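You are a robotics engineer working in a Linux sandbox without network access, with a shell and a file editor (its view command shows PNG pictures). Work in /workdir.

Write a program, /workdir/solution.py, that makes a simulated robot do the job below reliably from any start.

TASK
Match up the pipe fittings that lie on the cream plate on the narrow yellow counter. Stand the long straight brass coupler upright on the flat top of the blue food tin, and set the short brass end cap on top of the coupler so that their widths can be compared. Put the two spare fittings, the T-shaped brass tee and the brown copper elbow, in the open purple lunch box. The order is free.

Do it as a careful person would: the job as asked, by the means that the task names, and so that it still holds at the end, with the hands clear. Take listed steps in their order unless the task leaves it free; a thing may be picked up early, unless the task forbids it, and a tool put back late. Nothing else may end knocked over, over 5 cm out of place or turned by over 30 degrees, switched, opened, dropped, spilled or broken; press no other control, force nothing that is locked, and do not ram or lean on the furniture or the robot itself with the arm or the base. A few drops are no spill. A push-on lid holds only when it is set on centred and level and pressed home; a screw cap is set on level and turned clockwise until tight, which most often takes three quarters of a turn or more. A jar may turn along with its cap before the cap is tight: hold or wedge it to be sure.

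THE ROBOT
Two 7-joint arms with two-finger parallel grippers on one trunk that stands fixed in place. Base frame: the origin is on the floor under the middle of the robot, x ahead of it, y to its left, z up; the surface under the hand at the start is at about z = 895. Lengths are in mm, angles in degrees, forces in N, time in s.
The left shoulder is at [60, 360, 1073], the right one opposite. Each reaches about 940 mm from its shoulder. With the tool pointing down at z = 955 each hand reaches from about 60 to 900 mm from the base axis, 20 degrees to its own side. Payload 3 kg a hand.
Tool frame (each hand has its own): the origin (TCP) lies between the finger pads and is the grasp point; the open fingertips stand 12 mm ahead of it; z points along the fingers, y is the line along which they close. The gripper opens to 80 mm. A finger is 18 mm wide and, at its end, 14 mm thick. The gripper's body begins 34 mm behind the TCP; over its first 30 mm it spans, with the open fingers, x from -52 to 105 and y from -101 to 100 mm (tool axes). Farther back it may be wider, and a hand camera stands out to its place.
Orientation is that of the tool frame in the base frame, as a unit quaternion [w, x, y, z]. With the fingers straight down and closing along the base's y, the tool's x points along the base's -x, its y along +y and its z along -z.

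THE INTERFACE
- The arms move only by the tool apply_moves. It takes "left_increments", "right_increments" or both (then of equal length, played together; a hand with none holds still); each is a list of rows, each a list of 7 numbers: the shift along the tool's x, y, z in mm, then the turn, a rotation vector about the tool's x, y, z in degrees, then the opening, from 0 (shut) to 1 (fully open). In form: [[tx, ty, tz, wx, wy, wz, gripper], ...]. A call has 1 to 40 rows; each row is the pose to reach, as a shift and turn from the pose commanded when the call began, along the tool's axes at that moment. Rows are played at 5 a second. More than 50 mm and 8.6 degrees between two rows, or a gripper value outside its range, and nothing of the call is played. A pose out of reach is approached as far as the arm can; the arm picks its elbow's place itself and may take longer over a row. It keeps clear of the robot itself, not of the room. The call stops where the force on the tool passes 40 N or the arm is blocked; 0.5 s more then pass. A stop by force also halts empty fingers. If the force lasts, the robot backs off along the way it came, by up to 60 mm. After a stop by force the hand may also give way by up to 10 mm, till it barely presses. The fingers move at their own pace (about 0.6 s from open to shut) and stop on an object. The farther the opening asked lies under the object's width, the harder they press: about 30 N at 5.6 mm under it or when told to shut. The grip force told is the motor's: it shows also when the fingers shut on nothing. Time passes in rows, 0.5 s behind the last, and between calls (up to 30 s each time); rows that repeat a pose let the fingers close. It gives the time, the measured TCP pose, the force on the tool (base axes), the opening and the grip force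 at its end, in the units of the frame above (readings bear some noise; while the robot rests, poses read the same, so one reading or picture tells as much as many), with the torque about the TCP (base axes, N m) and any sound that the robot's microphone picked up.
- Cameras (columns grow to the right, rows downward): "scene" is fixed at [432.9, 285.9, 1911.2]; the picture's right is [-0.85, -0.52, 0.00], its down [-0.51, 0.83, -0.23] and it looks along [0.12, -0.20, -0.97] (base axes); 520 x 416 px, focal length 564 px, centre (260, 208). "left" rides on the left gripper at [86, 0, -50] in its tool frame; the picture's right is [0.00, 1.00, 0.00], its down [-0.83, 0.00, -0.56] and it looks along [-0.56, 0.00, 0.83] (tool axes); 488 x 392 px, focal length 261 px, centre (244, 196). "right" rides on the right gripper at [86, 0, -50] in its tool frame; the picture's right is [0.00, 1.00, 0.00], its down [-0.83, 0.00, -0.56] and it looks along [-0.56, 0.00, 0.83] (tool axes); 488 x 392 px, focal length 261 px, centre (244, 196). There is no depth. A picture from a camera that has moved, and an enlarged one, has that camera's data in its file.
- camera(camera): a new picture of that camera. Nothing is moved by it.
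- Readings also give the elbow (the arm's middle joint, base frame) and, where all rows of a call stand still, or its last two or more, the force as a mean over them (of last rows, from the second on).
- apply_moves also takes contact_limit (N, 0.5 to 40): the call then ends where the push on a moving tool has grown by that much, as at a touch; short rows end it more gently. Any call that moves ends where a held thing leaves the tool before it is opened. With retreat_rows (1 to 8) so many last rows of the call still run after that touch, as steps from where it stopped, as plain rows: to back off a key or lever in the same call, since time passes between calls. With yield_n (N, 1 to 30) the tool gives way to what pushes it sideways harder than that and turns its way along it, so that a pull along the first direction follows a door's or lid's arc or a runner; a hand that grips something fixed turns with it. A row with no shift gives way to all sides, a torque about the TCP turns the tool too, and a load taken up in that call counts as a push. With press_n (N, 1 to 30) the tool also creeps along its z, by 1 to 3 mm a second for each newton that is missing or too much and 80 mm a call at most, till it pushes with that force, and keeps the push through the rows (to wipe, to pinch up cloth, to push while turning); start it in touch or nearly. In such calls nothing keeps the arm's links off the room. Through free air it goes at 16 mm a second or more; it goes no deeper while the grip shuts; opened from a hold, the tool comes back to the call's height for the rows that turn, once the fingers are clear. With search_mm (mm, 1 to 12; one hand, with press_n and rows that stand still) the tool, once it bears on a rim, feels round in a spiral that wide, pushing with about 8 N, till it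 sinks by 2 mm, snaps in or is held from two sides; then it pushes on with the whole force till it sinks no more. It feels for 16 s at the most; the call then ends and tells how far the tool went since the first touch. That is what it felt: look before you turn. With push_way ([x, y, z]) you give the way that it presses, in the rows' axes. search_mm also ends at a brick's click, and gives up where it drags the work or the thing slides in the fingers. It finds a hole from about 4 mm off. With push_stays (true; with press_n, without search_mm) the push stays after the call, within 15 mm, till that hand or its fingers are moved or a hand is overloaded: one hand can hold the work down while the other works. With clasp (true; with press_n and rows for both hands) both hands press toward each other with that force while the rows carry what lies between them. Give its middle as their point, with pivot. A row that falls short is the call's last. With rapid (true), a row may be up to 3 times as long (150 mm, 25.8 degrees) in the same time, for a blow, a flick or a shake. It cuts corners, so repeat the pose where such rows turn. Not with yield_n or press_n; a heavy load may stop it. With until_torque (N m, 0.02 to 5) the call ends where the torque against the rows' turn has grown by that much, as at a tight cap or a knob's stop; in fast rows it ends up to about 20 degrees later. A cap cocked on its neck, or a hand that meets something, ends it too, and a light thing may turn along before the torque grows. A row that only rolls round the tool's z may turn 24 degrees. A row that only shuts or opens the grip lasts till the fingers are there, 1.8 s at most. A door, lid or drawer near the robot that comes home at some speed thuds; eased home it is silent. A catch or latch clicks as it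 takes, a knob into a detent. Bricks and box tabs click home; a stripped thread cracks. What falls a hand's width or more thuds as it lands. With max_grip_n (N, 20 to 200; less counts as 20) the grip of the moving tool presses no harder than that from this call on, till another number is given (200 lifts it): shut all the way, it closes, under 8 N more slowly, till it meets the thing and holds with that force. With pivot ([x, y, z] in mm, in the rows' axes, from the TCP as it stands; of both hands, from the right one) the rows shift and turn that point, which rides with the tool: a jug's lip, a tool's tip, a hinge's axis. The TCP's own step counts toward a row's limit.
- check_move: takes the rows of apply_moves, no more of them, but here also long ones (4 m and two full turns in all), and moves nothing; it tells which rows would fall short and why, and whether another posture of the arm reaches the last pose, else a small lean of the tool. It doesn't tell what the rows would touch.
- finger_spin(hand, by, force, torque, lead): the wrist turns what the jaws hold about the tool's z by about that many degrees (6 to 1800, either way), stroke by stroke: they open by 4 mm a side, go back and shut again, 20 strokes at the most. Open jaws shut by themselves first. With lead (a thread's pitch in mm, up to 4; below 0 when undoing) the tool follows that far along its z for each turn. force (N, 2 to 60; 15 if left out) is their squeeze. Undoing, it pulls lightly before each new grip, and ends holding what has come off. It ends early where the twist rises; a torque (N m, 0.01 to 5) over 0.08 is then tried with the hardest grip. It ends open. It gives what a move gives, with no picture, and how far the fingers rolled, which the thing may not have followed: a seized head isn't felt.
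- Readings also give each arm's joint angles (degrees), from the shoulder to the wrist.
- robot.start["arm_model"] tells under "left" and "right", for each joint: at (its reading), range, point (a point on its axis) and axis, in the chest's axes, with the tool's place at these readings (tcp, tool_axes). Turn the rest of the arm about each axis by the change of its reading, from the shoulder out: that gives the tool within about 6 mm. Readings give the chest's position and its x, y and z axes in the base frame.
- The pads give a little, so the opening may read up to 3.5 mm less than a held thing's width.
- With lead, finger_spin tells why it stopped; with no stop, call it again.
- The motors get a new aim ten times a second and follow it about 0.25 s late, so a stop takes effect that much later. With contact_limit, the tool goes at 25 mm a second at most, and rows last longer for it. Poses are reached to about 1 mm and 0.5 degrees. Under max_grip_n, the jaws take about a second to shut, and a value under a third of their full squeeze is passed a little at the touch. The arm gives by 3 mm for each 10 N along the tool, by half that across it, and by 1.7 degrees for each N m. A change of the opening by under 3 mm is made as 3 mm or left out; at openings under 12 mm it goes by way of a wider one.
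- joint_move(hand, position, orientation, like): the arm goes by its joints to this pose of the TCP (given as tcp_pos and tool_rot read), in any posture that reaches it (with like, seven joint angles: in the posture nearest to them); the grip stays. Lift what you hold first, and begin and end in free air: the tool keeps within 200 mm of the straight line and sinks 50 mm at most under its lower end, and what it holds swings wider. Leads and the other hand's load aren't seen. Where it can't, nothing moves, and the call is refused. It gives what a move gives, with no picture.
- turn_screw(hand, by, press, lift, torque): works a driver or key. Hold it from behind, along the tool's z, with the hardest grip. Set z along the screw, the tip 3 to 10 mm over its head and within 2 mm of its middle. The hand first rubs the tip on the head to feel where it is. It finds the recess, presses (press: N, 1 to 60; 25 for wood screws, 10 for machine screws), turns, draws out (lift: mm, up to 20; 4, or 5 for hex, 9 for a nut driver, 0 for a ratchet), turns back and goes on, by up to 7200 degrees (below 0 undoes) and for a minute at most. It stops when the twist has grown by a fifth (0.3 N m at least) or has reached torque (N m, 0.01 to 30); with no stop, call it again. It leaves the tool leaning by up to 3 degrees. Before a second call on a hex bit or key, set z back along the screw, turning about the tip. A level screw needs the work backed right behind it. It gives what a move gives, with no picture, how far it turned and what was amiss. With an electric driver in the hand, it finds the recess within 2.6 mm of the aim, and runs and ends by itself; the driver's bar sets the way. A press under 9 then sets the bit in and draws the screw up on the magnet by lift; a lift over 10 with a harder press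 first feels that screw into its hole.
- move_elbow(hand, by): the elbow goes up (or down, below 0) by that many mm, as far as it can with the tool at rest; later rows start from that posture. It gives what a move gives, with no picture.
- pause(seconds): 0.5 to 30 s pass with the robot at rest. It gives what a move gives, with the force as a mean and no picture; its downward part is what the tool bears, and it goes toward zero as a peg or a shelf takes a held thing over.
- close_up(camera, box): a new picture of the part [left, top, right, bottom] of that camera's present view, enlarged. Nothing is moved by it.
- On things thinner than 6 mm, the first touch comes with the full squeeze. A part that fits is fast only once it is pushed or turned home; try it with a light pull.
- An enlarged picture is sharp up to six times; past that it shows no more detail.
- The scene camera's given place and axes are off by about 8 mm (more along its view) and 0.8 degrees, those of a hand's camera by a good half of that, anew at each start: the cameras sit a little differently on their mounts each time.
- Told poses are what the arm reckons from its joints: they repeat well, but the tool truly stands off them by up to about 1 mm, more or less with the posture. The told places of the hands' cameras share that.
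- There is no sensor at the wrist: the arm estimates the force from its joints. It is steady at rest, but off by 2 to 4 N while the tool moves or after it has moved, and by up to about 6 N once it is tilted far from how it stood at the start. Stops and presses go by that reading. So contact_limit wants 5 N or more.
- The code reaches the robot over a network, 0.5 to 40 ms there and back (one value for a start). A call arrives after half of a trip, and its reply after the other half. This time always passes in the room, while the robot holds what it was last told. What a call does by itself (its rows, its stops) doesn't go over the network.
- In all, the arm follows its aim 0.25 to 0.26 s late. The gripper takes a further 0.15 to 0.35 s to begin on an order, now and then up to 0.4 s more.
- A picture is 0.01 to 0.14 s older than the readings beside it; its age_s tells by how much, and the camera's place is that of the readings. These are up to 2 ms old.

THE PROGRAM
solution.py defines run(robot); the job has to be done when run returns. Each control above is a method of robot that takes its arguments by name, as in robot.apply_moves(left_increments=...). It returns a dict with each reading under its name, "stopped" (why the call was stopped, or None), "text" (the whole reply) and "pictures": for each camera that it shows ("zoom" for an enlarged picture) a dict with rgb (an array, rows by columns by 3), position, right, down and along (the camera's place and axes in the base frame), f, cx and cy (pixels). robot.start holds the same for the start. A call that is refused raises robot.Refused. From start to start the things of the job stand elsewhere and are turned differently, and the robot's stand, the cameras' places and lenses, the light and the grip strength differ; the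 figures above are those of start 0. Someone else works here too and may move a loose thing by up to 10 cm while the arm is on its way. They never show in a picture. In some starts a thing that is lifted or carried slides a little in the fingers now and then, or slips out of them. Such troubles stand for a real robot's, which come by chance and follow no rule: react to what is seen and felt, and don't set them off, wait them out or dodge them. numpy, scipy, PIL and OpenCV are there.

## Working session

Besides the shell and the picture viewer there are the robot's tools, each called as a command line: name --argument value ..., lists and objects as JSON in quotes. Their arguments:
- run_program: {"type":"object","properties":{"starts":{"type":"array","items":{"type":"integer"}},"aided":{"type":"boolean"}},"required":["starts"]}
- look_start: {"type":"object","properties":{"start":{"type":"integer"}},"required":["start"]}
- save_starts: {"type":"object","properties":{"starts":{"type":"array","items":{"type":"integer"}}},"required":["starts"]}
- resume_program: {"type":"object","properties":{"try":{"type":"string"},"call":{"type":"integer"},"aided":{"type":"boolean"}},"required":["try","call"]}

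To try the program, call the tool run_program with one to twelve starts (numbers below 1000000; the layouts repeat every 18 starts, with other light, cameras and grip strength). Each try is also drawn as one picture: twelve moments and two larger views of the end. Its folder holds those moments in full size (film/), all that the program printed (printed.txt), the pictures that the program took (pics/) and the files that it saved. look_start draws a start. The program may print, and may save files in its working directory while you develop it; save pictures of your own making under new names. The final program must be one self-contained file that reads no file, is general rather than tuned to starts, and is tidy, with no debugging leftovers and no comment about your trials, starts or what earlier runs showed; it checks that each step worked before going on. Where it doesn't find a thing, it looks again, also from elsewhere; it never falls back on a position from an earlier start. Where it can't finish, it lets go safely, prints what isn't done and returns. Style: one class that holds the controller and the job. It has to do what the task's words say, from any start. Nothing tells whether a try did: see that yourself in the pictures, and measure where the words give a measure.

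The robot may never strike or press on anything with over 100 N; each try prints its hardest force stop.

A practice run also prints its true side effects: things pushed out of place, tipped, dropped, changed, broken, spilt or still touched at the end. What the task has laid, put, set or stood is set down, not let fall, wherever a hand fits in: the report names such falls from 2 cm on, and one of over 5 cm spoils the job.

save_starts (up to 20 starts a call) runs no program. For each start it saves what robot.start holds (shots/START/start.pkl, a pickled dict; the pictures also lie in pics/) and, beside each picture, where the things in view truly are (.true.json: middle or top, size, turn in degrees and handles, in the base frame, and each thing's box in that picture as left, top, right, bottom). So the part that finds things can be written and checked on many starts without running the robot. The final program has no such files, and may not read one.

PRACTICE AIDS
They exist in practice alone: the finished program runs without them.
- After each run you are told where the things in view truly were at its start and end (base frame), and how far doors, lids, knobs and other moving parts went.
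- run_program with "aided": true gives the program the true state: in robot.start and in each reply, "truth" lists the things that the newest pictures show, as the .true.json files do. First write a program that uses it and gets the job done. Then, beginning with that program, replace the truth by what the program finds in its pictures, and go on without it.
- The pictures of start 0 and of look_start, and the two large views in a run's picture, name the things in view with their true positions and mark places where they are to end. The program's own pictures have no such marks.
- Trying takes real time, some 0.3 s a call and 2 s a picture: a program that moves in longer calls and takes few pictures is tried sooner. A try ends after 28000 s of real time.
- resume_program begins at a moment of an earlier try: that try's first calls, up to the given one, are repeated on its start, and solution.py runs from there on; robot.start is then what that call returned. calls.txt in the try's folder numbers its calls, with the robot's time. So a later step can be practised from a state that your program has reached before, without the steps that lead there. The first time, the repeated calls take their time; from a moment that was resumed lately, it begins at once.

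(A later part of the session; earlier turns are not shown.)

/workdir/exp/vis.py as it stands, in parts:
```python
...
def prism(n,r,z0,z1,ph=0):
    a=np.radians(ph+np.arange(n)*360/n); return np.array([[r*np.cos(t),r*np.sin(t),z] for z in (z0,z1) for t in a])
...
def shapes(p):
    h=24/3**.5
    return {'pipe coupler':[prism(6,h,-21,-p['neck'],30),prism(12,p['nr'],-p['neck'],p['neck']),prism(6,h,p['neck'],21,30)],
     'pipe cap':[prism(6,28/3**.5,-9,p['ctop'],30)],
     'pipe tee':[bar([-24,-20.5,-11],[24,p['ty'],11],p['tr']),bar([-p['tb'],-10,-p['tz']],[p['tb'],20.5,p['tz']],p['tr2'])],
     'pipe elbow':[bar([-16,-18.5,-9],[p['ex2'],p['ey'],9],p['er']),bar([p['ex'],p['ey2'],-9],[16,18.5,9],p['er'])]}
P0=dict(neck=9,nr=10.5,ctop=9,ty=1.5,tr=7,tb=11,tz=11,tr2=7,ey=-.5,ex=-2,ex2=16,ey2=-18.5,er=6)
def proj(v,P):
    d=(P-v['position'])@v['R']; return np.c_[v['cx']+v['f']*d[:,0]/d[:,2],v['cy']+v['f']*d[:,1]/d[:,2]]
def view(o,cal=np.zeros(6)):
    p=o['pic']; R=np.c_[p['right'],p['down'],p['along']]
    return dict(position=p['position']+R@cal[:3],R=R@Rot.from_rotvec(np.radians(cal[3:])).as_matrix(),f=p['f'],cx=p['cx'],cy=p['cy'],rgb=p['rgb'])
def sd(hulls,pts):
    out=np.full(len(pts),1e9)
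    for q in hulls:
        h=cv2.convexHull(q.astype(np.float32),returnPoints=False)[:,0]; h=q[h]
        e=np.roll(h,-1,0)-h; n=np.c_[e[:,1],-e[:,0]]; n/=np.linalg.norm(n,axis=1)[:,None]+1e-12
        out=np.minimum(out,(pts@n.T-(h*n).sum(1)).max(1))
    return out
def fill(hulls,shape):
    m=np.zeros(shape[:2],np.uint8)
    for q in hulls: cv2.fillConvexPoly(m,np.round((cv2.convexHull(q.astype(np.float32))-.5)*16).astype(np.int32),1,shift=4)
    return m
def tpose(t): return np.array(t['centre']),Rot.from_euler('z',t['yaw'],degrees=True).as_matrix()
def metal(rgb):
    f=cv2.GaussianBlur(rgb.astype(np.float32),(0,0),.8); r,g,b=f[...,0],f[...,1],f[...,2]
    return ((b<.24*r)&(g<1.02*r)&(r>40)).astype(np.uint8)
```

View /workdir/pics/z.png

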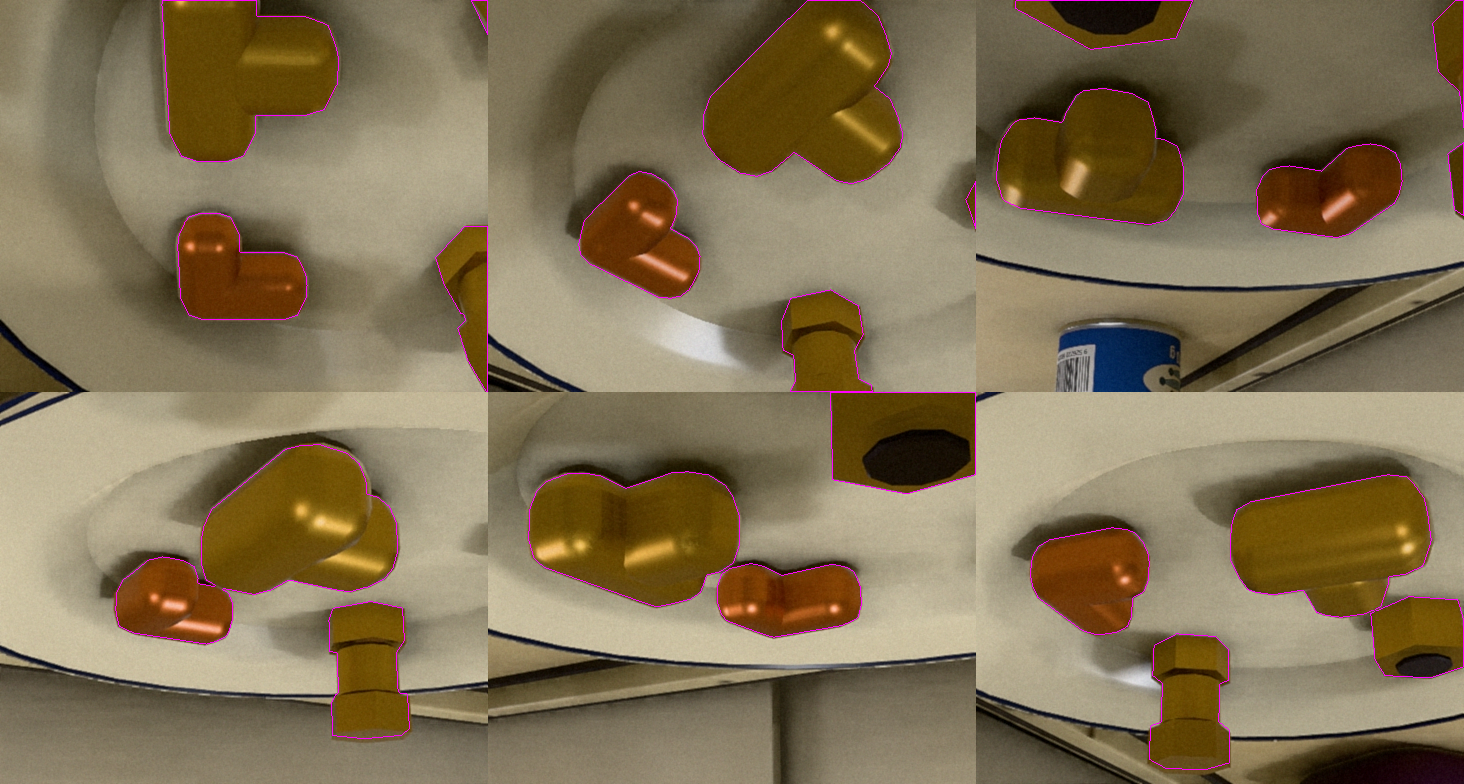

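```bash
cd /workdir/exp; cat > fitcal.py <<'E'
from vis import *
import sys
NAMES=['pipe coupler','pipe cap','pipe tee','pipe elbow']
P=dict(P0); P.update(ty=1.5,tr=7.5,tr2=7.5,er=6.3,nr=10.5)
S=shapes(P)
def contour(rgb):
    m=metal(rgb); m=cv2.morphologyEx(m,cv2.MORPH_OPEN,np.ones((5,5)))
    cs=[c[:,0] for c in cv2.findContours(m,cv2.RETR_EXTERNAL,cv2.CHAIN_APPROX_NONE)[0] if cv2.contourArea(c)>500]
    c=np.vstack(cs); c=c[(c[:,0]>1)&(c[:,1]>1)&(c[:,0]<486)&(c[:,1]<390)]
    return c[::6]+.5
def solve(out,free):
    C=[contour(o['pic']['rgb']) for o in out]
    W=[[q@tpose(o['truth'][n])[1].T+tpose(o['truth'][n])[0] for n in NAMES if o['truth'][n]['centre'][2]<925 and abs(o['truth'][n]['centre'][1]-o['truth']['enamel plate']['centre'][1])<100 for q in S[n]] for o in out]
    def res(x):
        r=[]
        for i,o in enumerate(out):
            v=view(o,x[:6]); H=[]
            for q in W[i]:
                d=(q-v['position'])@v['R']; n=d[:,:2]/d[:,2:]; n=n*(1+x[7]/100+x[8]/100*(n**2).sum(1))[:,None]; H.append(n*v['f']+[v['cx'],v['cy']])
            r.append(sd(H,C[i])+x[6])
        return np.concatenate(r+[x[7:]*(0.01 if free else 1e3),x[3:6]*3])
    x=np.zeros(9)
    for sc in (20,5,1.5): x=least_squares(res,x,loss='cauchy',f_scale=sc,max_nfev=20).x
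    r=res(x); print('   ',free,x.round(2),np.percentile(np.abs(r),[50,75]).round(2)); return x
out=[o for o in pickle.load(open('../runs/005_start9/out.pkl','rb')) if o['tag']=='obj']
solve(out,0);solve(out,1)
for s in (6,7,8,9,10):
    out=pickle.load(open(f'../runs/006_start{s}/out.pkl','rb')); print(s)
    out=[o for o in out if o['cam']=='left' and o['tag'] in('plate','pre','pre2')][:3]
    solve(out,0);solve(out,1)
E
time python3 fitcal.py
```

```text
    0 [ 0.83  7.72  3.7  -0.02  0.14  0.3   3.58  0.    0.  ] [1.97 3.88]
    1 [ 0.72  7.62  2.22 -0.05  0.17  0.3   3.57  0.58  2.54] [1.97 3.83]
6
    0 [-1.7   3.42 -1.92 -0.55 -0.23  0.06  3.13  0.    0.  ] [1.05 1.88]
    1 [-1.6   3.63 -4.17 -0.47 -0.25  0.05  3.    0.7   5.85] [0.76 1.69]
7
    0 [-2.63 -2.14 -1.19  0.15  0.79  0.3   3.74  0.    0.  ] [1.16 2.12]
    1 [-2.44 -2.06 -5.94  0.21  0.72  0.25  3.49  2.44  3.09] [0.72 1.92]
8
    0 [-0.25 -1.8  -1.13 -0.37  0.33  0.21  3.32  0.    0.  ] [1.04 2.18]
    1 [-0.1  -1.61 -2.27 -0.32  0.31  0.22  3.33 -0.51 10.8 ] [0.83 1.82]
9
    0 [ 1.93  6.65  3.4  -0.24 -0.13 -0.17  3.39  0.    0.  ] [1.05 2.24]
    1 [ 1.93  6.76  3.06 -0.2  -0.12 -0.15  3.31 -0.42  6.13] [0.95 2.06]
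10
    0 [ 0.01 -3.63 -0.3  -0.02  0.07 -0.04  3.5   0.    0.  ] [0.85 1.77]
    1 [ 0.08 -3.66 -1.48 -0.02  0.05 -0.06  3.36  0.19  4.07] [0.82 1.65]
real	0m3.910s
user	0m5.696s
sys	0m0.088s
```

```bash
cd /workdir/exp; cat >> vis.py <<'E'
def outline(rgb,m,step=5,minarea=500):
    f=cv2.GaussianBlur(rgb.astype(np.float32),(0,0),1.0)
    G=np.sqrt((cv2.Sobel(f,-1,1,0)**2+cv2.Sobel(f,-1,0,1)**2).sum(2))
    sm=cv2.GaussianBlur(m.astype(np.float32),(0,0),2.5); gx,gy=cv2.Sobel(sm,-1,1,0),cv2.Sobel(sm,-1,0,1)
    c=np.vstack([c[:,0] for c in cv2.findContours(m,cv2.RETR_EXTERNAL,cv2.CHAIN_APPROX_NONE)[0] if cv2.contourArea(c)>minarea])[::step]
    c=c[(c[:,0]>5)&(c[:,1]>5)&(c[:,0]<482)&(c[:,1]<386)]
    n=-np.c_[gx[c[:,1],c[:,0]],gy[c[:,1],c[:,0]]]; n/=np.linalg.norm(n,axis=1)[:,None]+1e-9
    t=np.arange(-2,6.01,.25); p=(c[:,None]+t[None,:,None]*n[:,None]).astype(np.float32)
    g=cv2.remap(G,p[...,0],p[...,1],cv2.INTER_CUBIC); k=g.argmax(1)
    return p[np.arange(len(c)),k]+.5
E
python3 - <<'E'
import re
s=open('fitcal.py').read()
s=s.replace("    cs=[c[:,0]","    return outline(rgb,m)\n    cs=[c[:,0]")
open('fitcal.py','w').write(s)
E
python3 fitcal.py
python3 - <<'E'
import pickle,numpy as np,cv2
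for s in (0,2,3,4,7,8):
  st=pickle.load(open(f'../shots/{s}/start.pkl','rb'))
  for cam in ('left','right'):
    g=cv2.GaussianBlur(st['pictures'][cam]['rgb'].astype(np.float32).mean(2),(0,0),1)
    prof=np.median(g[5:75,100:400],axis=1); r0=5+prof.argmin()
    us=np.arange(5,483,4); vs=[]
    for u in us:
        a=max(r0-7,1);c=g[a:r0+8,u]; k=np.clip(c.argmin(),1,len(c)-2); vs.append(a+k+.5*(c[k-1]-c[k+1])/(c[k-1]-2*c[k]+c[k+1]+1e-6))
    vs=np.array(vs); x=(us-244)/261.; ok=np.ones(len(x),bool)
    for _ in range(6): p=np.polyfit(x[ok],vs[ok],2); e=np.abs(np.polyval(p,x)-vs); ok=e<max(.3,np.percentile(e,70))
    print(s,cam,r0,'k1 %.2f%%'%(100*p[0]/(p[2]-196)),np.median(e).round(2),end=' | ')
E
```

```text
    0 [ 0.81  7.2   4.13 -0.14  0.15  0.28  1.34  0.    0.  ] [1.81 3.54]
    1 [ 0.79  7.11  2.64 -0.17  0.16  0.29  1.29  0.19  7.16] [1.86 3.47]
6
    0 [-1.75  4.22 -1.13 -0.35 -0.22 -0.06  1.55  0.    0.  ] [0.77 1.58]
    1 [-1.74  4.35 -1.46 -0.3  -0.21 -0.05  1.53 -0.22  3.87] [0.78 1.62]
7
    0 [-2.41 -1.19 -0.22  0.41  0.72  0.15  1.69  0.    0.  ] [0.88 2.  ]
    1 [-2.36 -1.14 -2.12  0.43  0.7   0.13  1.56  1.06  0.49] [0.88 1.85]
8
    0 [-0.39 -1.4  -0.34 -0.26  0.37  0.1   1.75  0.    0.  ] [1.1  1.87]
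    1 [-0.25 -1.46 -0.5  -0.28  0.34  0.12  1.73 -0.98  9.02] [0.84 1.86]
9
    0 [ 1.54  7.42  4.44 -0.05 -0.02 -0.38  1.59 -0.    0.  ] [0.94 2.08]
    1 [ 1.44  7.48  5.61 -0.03  0.01 -0.35  1.7  -1.1   4.1 ] [0.98 2.05]
10
    0 [-0.03 -2.8   0.61  0.21  0.07 -0.09  1.58  0.    0.  ] [0.88 1.55]
    1 [ 0.01 -2.8   0.06  0.21  0.06 -0.1   1.55  0.09  1.87] [0.89 1.59]
0 left 51 k1 0.17% 0.14 | 0 right 14 k1 -0.03% 0.06 | 2 left 6 k1 0.22% 0.16 | 2 right 60 k1 2.15% 0.31 | 3 left 51 k1 0.22% 0.13 | 3 right 67 k1 -1.75% 0.35 | 4 left 33 k1 0.09% 0.08 | 4 right 64 k1 2.47% 0.32 | 7 left 37 k1 0.04% 0.09 | 7 right 74 k1 1.82% 0.28 | 8 left 71 k1 3.81% 0.37 | 8 right 64 k1 1.09% 0.21 | 
```

```bash
cd /workdir/exp; cat > fitall.py <<'E'
from vis import *
NAMES=['pipe coupler','pipe cap','pipe tee','pipe elbow']
def bar2(lo,hi,r):
    lo=np.array(lo,float)+r; hi=np.array(hi,float)-r
    return np.where(SG>0,hi,lo)+r*UN
SG=np.array([s for s in itertools.product((-1,1),repeat=3) for v in itertools.product((0,1),repeat=3) if any(v)])
UN=np.array([np.array(v)*s/np.linalg.norm(v) for s in itertools.product((-1,1),repeat=3) for v in itertools.product((0,1),repeat=3) if any(v)])
P=dict(af=24,H=21,neck=9,nr=10.5,caf=28,ctop=9,tl=24,ty0=-20.5,ty=1.5,tz=11,tr=7.5,tb=11,ty1=20.5,ex0=-16,ex1=16,ey0=-18.5,ey1=18.5,ey=-.5,ex=-2,ez=9,er=6.3,ox0=0,oy0=0,ox1=0,oy1=0,ox2=0,a0=0,a1=0)
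K=list(P)
def shp(x):
    p=dict(zip(K,x)); h=p['af']/3**.5; o0=[p['ox0'],p['oy0'],0]; o1=[p['ox1'],p['oy1'],0]
    return {'pipe coupler':[prism(6,h,-21,-p['neck'],30+p['a0'])+o0,prism(12,p['nr'],-p['neck'],p['neck'])+o0,prism(6,h,p['neck'],p['H'],30+p['a0'])+o0],
     'pipe cap':[prism(6,p['caf']/3**.5,-9,p['ctop'],30+p['a1'])+o1],
     'pipe tee':[bar2([-p['tl']+p['ox2'],p['ty0'],-11],[p['tl']+p['ox2'],p['ty'],p['tz']],p['tr']),bar2([-p['tb']+p['ox2'],-15,-11],[p['tb']+p['ox2'],p['ty1'],p['tz']],p['tr'])],
     'pipe elbow':[bar2([p['ex0'],p['ey0'],-9],[p['ex1'],p['ey'],p['ez']],p['er']),bar2([p['ex'],p['ey0'],-9],[p['ex1'],p['ey1'],p['ez']],p['er'])]}
sets=[[o for o in pickle.load(open('../runs/005_start9/out.pkl','rb')) if o['tag']=='obj']]; ids=[(9,'x')]
for s in range(6,18):
    out=pickle.load(open(f'../runs/006_start{s}/out.pkl','rb'))
    for cam in ('left','right'):
        sets.append([o for o in out if o['cam']==cam and o['tag'] in('plate','pre','pre2')][:3]); ids.append((s,cam))
for S in sets:
    for o in S:
        o['C']=outline(o['pic']['rgb'],cv2.morphologyEx(metal(o['pic']['rgb']),cv2.MORPH_OPEN,np.ones((5,5))),step=8)
        o['W']=[(n,*tpose(o['truth'][n])) for n in NAMES if o['truth'][n]['centre'][2]<925 and abs(o['truth'][n]['centre'][1]-o['truth']['enamel plate']['centre'][1])<100]
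        o['j']=np.zeros(3)
def r1(o,SH,cal,j):
    v=view(o,cal+np.r_[j,0,0,0]); return sd([proj(v,q@R.T+c) for n,c,R in o['W'] for q in SH[n]],o['C'])
x0=np.array(list(P.values()),float); x=x0.copy(); cals=[np.zeros(6+3*len(S)) for S in sets]
for it in range(4):
    SH=shp(x)
    for i,S in enumerate(sets):
        f=lambda c:np.concatenate([r1(o,SH,c[:6],c[6+3*k:9+3*k]) for k,o in enumerate(S)]+[np.tile(c[6:],25)*1.5,np.tile(c[3:6],25)*1.5])
        for sc in ((20,5,1.5) if it==0 else (1,)): cals[i]=least_squares(f,cals[i],loss='cauchy',f_scale=sc,max_nfev=10).x
    def g(x):
        SH=shp(x); return np.concatenate([r1(o,SH,c[:6],c[6+3*k:9+3*k]) for S,c in zip(sets,cals) for k,o in enumerate(S)]+[x-x0])
    x=least_squares(g,x,loss='cauchy',f_scale=1,max_nfev=4).x
    print(it,np.percentile(np.abs(g(x)),[50,75,90]).round(2))
print(dict(zip(K,x.round(2).tolist())))
A=np.array([c[:6] for c in cals]); print(A.mean(0).round(2),A.std(0).round(2))
pickle.dump(dict(zip(ids,A)),open('cals.pkl','wb'))
E
time python3 fitall.py
```

```text
0 [0.66 1.63 5.15]
1 [0.57 1.39 5.09]
2 [0.55 1.29 5.1 ]
3 [0.53 1.25 5.09]
{'af': 24.11, 'H': 20.89, 'neck': 8.94, 'nr': 10.38, 'caf': 27.59, 'ctop': 7.33, 'tl': 23.63, 'ty0': -20.14, 'ty': 0.94, 'tz': 10.98, 'tr': 7.17, 'tb': 10.5, 'ty1': 19.75, 'ex0': -14.91, 'ex1': 15.24, 'ey0': -18.4, 'ey1': 17.71, 'ey': -0.85, 'ex': -1.52, 'ez': 9.16, 'er': 6.39, 'ox0': 0.17, 'oy0': 0.16, 'ox1': 0.19, 'oy1': 0.18, 'ox2': -0.27, 'a0': 0.26, 'a1': -0.44}
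[ 0.73  0.4   1.14  0.03  0.04 -0.06] [2.58 3.51 4.66 0.17 0.2  0.27]
real	0m24.675s
user	0m34.834s
sys	0m0.120s
```

```bash
cd /workdir/exp; cat > fitpad.py <<'E'
from vis import *
cals=pickle.load(open('cals.pkl','rb')); D=[]
def pad(rgb):
    f=cv2.GaussianBlur(rgb.astype(np.float32),(0,0),1.5).max(2)
    lo,hi=np.percentile(f,[8,55]); m=(f<lo+.42*(hi-lo)).astype(np.uint8)
    m=cv2.morphologyEx(cv2.morphologyEx(m,cv2.MORPH_CLOSE,np.ones((7,7))),cv2.MORPH_OPEN,cv2.getStructuringElement(cv2.MORPH_ELLIPSE,(21,21)))
    n,l,st,c=cv2.connectedComponentsWithStats(m); k=1+st[1:,4].argmax(); return c[k]+.5,st[k]
for s in range(6,18):
    out=pickle.load(open(f'../runs/006_start{s}/out.pkl','rb'))
    for cam in ('left','right'):
        for tag,sg in (('fl',-1),('fr',1)):
            o=[o for o in out if o['cam']==cam and o['tag']==tag][0]; c,st=pad(o['pic']['rgb']); D.append((o,sg,c,cals[s,cam],st))
print([ (d[4][4]//100,d[4][1],d[4][1]+d[4][3]) for d in D[:16]] .__repr__().replace('np.int32',''))
def res(x):
    r=[]
    for o,sg,c,cal,st in D:
        v=view(o,cal); p,R=o['pose']; r+=list((proj(v,(p+R@[x[0],sg*(o['op']/2+x[1]),x[2]])[None])[0]-c)*100/v['f'])
    return np.array(r)
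x=least_squares(res,[0,4,3.]).x; print(x.round(2)); r=res(x).reshape(-1,4); print(r.std(0).round(2),r.mean(0).round(2))
# translation-only calibration against the full one, judged at points ahead of the tool
E=[]
for a,b in zip(D[::2],D[1::2]):
    def f(t):
        r=[]
        for o,sg,c,cal,st in (a,b):
            v=view(o,np.r_[t[:3],0,0,t[3]]); p,R=o['pose']; r+=list(proj(v,(p+R@[x[0],sg*(o['op']/2+x[1]),x[2]])[None])[0]-c)
        return r
    t=least_squares(f,np.zeros(4)).x; p,R=a[0]['pose']; v0=view(a[0],a[3]); v1=view(a[0],np.r_[t[:3],0,0,t[3]]); e=[]
    for q in ([0,0,10],[0,0,60],[-20,0,160]):
        Q=p+R@q; d=v0['R'].T@(Q-v0['position']); e+=list(R.T@(v1['position']+v1['R']@d-Q))
    E.append(e+[t[3]-a[3][5]])
E=np.array(E); print(E.mean(0).round(2),E.std(0).round(2),np.abs(E).max(0).round(2),sep='\n')
E
python3 fitpad.py
```

```text
[((414), (29), (293)), ((440), (31), (297)), ((482), (133), (392)), ((415), (130), (392)), ((446), (106), (379)), ((452), (106), (379)), ((471), (34), (307)), ((441), (39), (312)), ((437), (108), (379)), ((440), (110), (381)), ((532), (110), (392)), ((539), (102), (392)), ((487), (31), (309)), ((480), (31), (311)), ((472), (55), (331)), ((460), (52), (329))]
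[-9.8  10.41  8.33]
[0.89 0.96 0.6  1.03] [-0.27 -0.07 -0.27  0.03]
[ 0.04 -0.26  0.    0.01 -0.25  0.   -0.05 -0.27 -0.01  0.08]
[0.69 0.62 1.09 0.69 0.59 1.09 0.79 0.6  1.1  0.16]
[1.57 1.51 1.86 1.47 1.55 1.86 2.   1.63 1.92 0.39]
```

```bash
cd /workdir/exp; cat > rail.py <<'E'
from vis import *
cals=pickle.load(open('cals.pkl','rb'))
def rect(v,xs,ys,z):
    G=np.stack(np.meshgrid(xs,ys,indexing='ij'),-1); P=np.c_[G.reshape(-1,2),np.full(G.size//2,z)]; u=(proj(v,P)-.5).reshape(len(xs),len(ys),2).astype(np.float32)
    return cv2.remap(v['rgb'],u[...,0],u[...,1],cv2.INTER_LINEAR)
ims=[]
for s,cam,tag,k in ((6,'left','survey',0),(7,'right','survey',0),(12,'left','overfull',0),(10,'right','overfull',0),(8,'right','overfull',1)):
    out=pickle.load(open(f'../runs/006_start{s}/out.pkl','rb')); o=[o for o in out if o['cam']==cam and o['tag']==tag][k]; v=view(o,cals[s,cam]); pl=o['truth']['enamel plate']['centre']
    xs=pl[0]+np.arange(-150,200); im=rect(v,xs,v['position'][1]+np.arange(-300,300),895)
    g=np.median(im.mean(2),axis=1); print(s,(v['position']-[pl[0],0,895]).round(),'back',g[250:330:2].astype(int).tolist(),'front',g[10:44:2].astype(int).tolist())
    ims.append(im[:,:,::-1])
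    if tag=='overfull': ims.append(cv2.resize(v['rgb'][:,:,::-1],(600,482))[:350])
cv2.imwrite('../pics/z.png',np.vstack([np.hstack(ims[k:k+2]) for k in (0,2,4,6)]))
E
python3 rail.py
```

```text
6 [-142.   47.  224.] back [107, 106, 106, 80, 28, 12, 17, 19, 36, 64, 68, 68, 66, 66, 67, 84, 109, 101, 92, 91, 98, 110, 80, 46, 48, 73, 48, 21, 10, 13, 29, 50, 60, 65, 62, 64, 66, 69, 72, 76] front [0, 0, 0, 0, 0, 0, 0, 0, 0, 0, 0, 0, 0, 0, 0, 37, 60]
7 [-139.    1.  222.] back [91, 96, 82, 44, 14, 16, 16, 28, 60, 64, 63, 68, 67, 66, 92, 127, 136, 126, 115, 113, 123, 128, 68, 37, 73, 94, 43, 13, 13, 24, 52, 80, 87, 84, 87, 89, 92, 96, 100, 104] front [0, 0, 0, 0, 0, 0, 0, 0, 0, 0, 0, 0, 0, 0, 0, 0, 85]
12 [-59. 302. 133.] back [14, 15, 15, 15, 15, 13, 16, 17, 17, 18, 18, 19, 19, 19, 19, 20, 21, 21, 21, 21, 22, 22, 22, 25, 26, 27, 27, 28, 30, 30, 20, 18, 25, 33, 34, 35, 38, 41, 40, 40] front [0, 0, 0, 0, 0, 0, 0, 0, 0, 0, 0, 0, 0, 0, 0, 0, 0]
10 [ -45. -140.  219.] back [75, 73, 73, 38, 8, 11, 9, 30, 61, 62, 64, 74, 103, 98, 79, 90, 95, 95, 79, 23, 41, 86, 56, 21, 24, 28, 34, 42, 57, 65, 68, 71, 75, 80, 85, 88, 91, 93, 95, 97] front [0, 0, 0, 0, 0, 0, 0, 0, 0, 0, 0, 0, 0, 0, 0, 0, 0]
8 [ -92. -224.  224.] back [75, 73, 72, 55, 22, 27, 27, 56, 67, 66, 69, 70, 73, 73, 87, 92, 83, 84, 83, 83, 68, 46, 72, 73, 50, 30, 31, 35, 41, 62, 70, 71, 73, 78, 85, 88, 91, 94, 97, 99] front [0, 0, 0, 0, 0, 0, 0, 0, 0, 0, 0, 0, 0, 0, 0, 0, 0]
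```

View /workdir/pics/z.png

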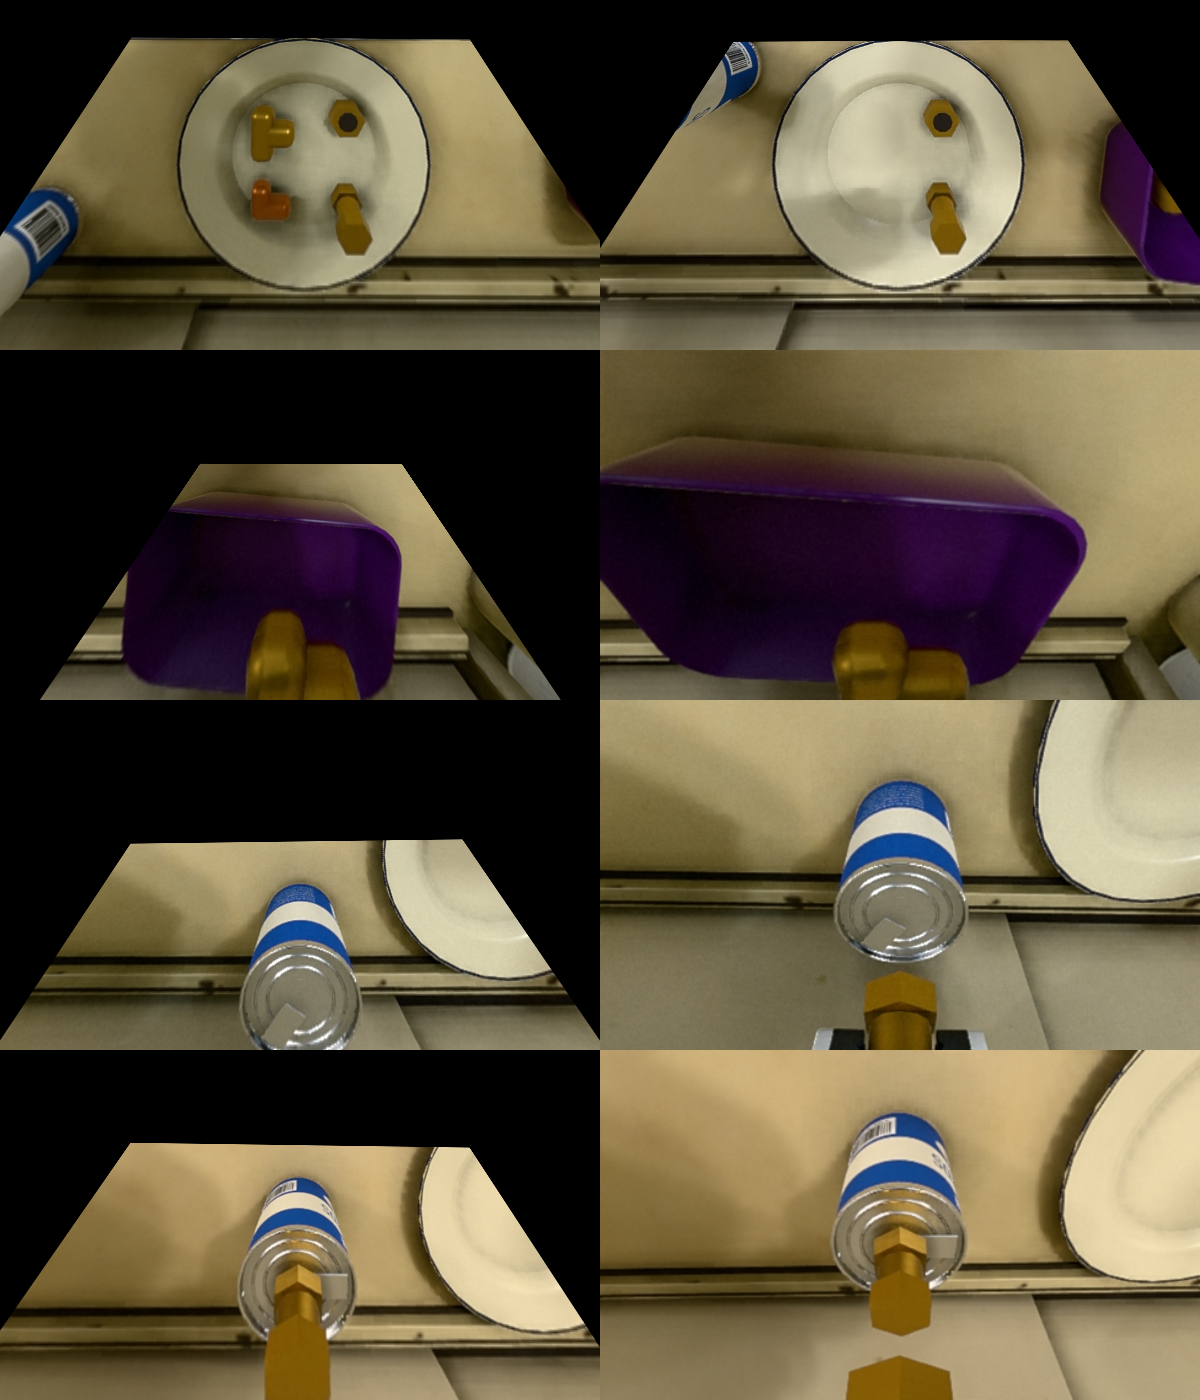

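```bash
cd /workdir/exp; cat > tinbox.py <<'E'
from vis import *
cals=pickle.load(open('cals.pkl','rb'))
ims=[];profs=[]
for s in (6,8,9,10,13,15):
    out=pickle.load(open(f'../runs/006_start{s}/out.pkl','rb')); o=[o for o in out if o['cam']=='right' and o['tag']=='overfull'][0]; v=view(o,cals[s,'right']); c=o['truth']['food tin']['centre']
    a=np.radians(np.linspace(130,230,40)); zs=np.arange(885,1005)
    P=np.array([[c[0]+33*np.cos(t),c[1]+33*np.sin(t),z] for z in zs for t in a]); u=(proj(v,P)-.5).reshape(len(zs),-1,2).astype(np.float32)
    im=cv2.remap(v['rgb'],u[...,0],u[...,1],cv2.INTER_LINEAR).astype(float); b=((im[...,2]>1.2*im[...,1])&(im[...,2]>1.5*im[...,0])).mean(1)
    print(s,zs[1:][np.diff((b>.4).astype(int))!=0],im[95].mean(0).round())
def rr(a,b,r,z,c,yaw):
    t=np.radians(np.arange(0,360,15)+7.5); q=np.c_[np.sign(np.cos(t))*(a-r)+r*np.cos(t),np.sign(np.sin(t))*(b-r)+r*np.sin(t),np.full(len(t),z)]
    return q@Rot.from_euler('z',yaw,degrees=True).as_matrix().T+[c[0],c[1],0]
o=pickle.load(open('../runs/005_start9/out.pkl','rb'))[-1]; L=[(o,view(o,cals[9,'left']))]
for s,tag,k in ((11,'overfull',1),(10,'overfull',1),(6,'left',1),(14,'left',1),(11,'left',0)):
    out=pickle.load(open(f'../runs/006_start{s}/out.pkl','rb')); o=[o for o in out if o['tag']==tag][k]; L.append((o,view(o,cals[s,'left'])))
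for o,v in L:
    im=(255*(v['rgb'][:,:,::-1]/255.)**.6).astype(np.uint8).copy(); t=o['truth']['lunch box']
    for q,col in ((rr(57.5,87.5,20,943,t['centre'],t['yaw']),(0,255,0)),(rr(45,75,12,899,t['centre'],t['yaw']),(255,255,0))):
        cv2.polylines(im,[proj(v,q).astype(np.int32)],True,col,1)
    cv2.drawContours(im,cv2.findContours(metal(v['rgb']),0,1)[0],-1,(255,255,255),1)
    ims.append(im)
cv2.imwrite('../pics/z.png',np.vstack([np.hstack(ims[:3]),np.hstack(ims[3:])]))
E
python3 tinbox.py
```

```text
6 [902 937 968 988] [ 10.  54. 109.]
8 [903 938 969 990] [ 19.  66. 130.]
9 [903 909 937 938 969 990] [ 13.  58. 120.]
10 [900 938 968 990] [ 12.  69. 145.]
13 [900 916 935 937 968 973 981 989] [ 96. 114. 143.]
15 [903 941 970 992] [ 13.  62. 128.]
```

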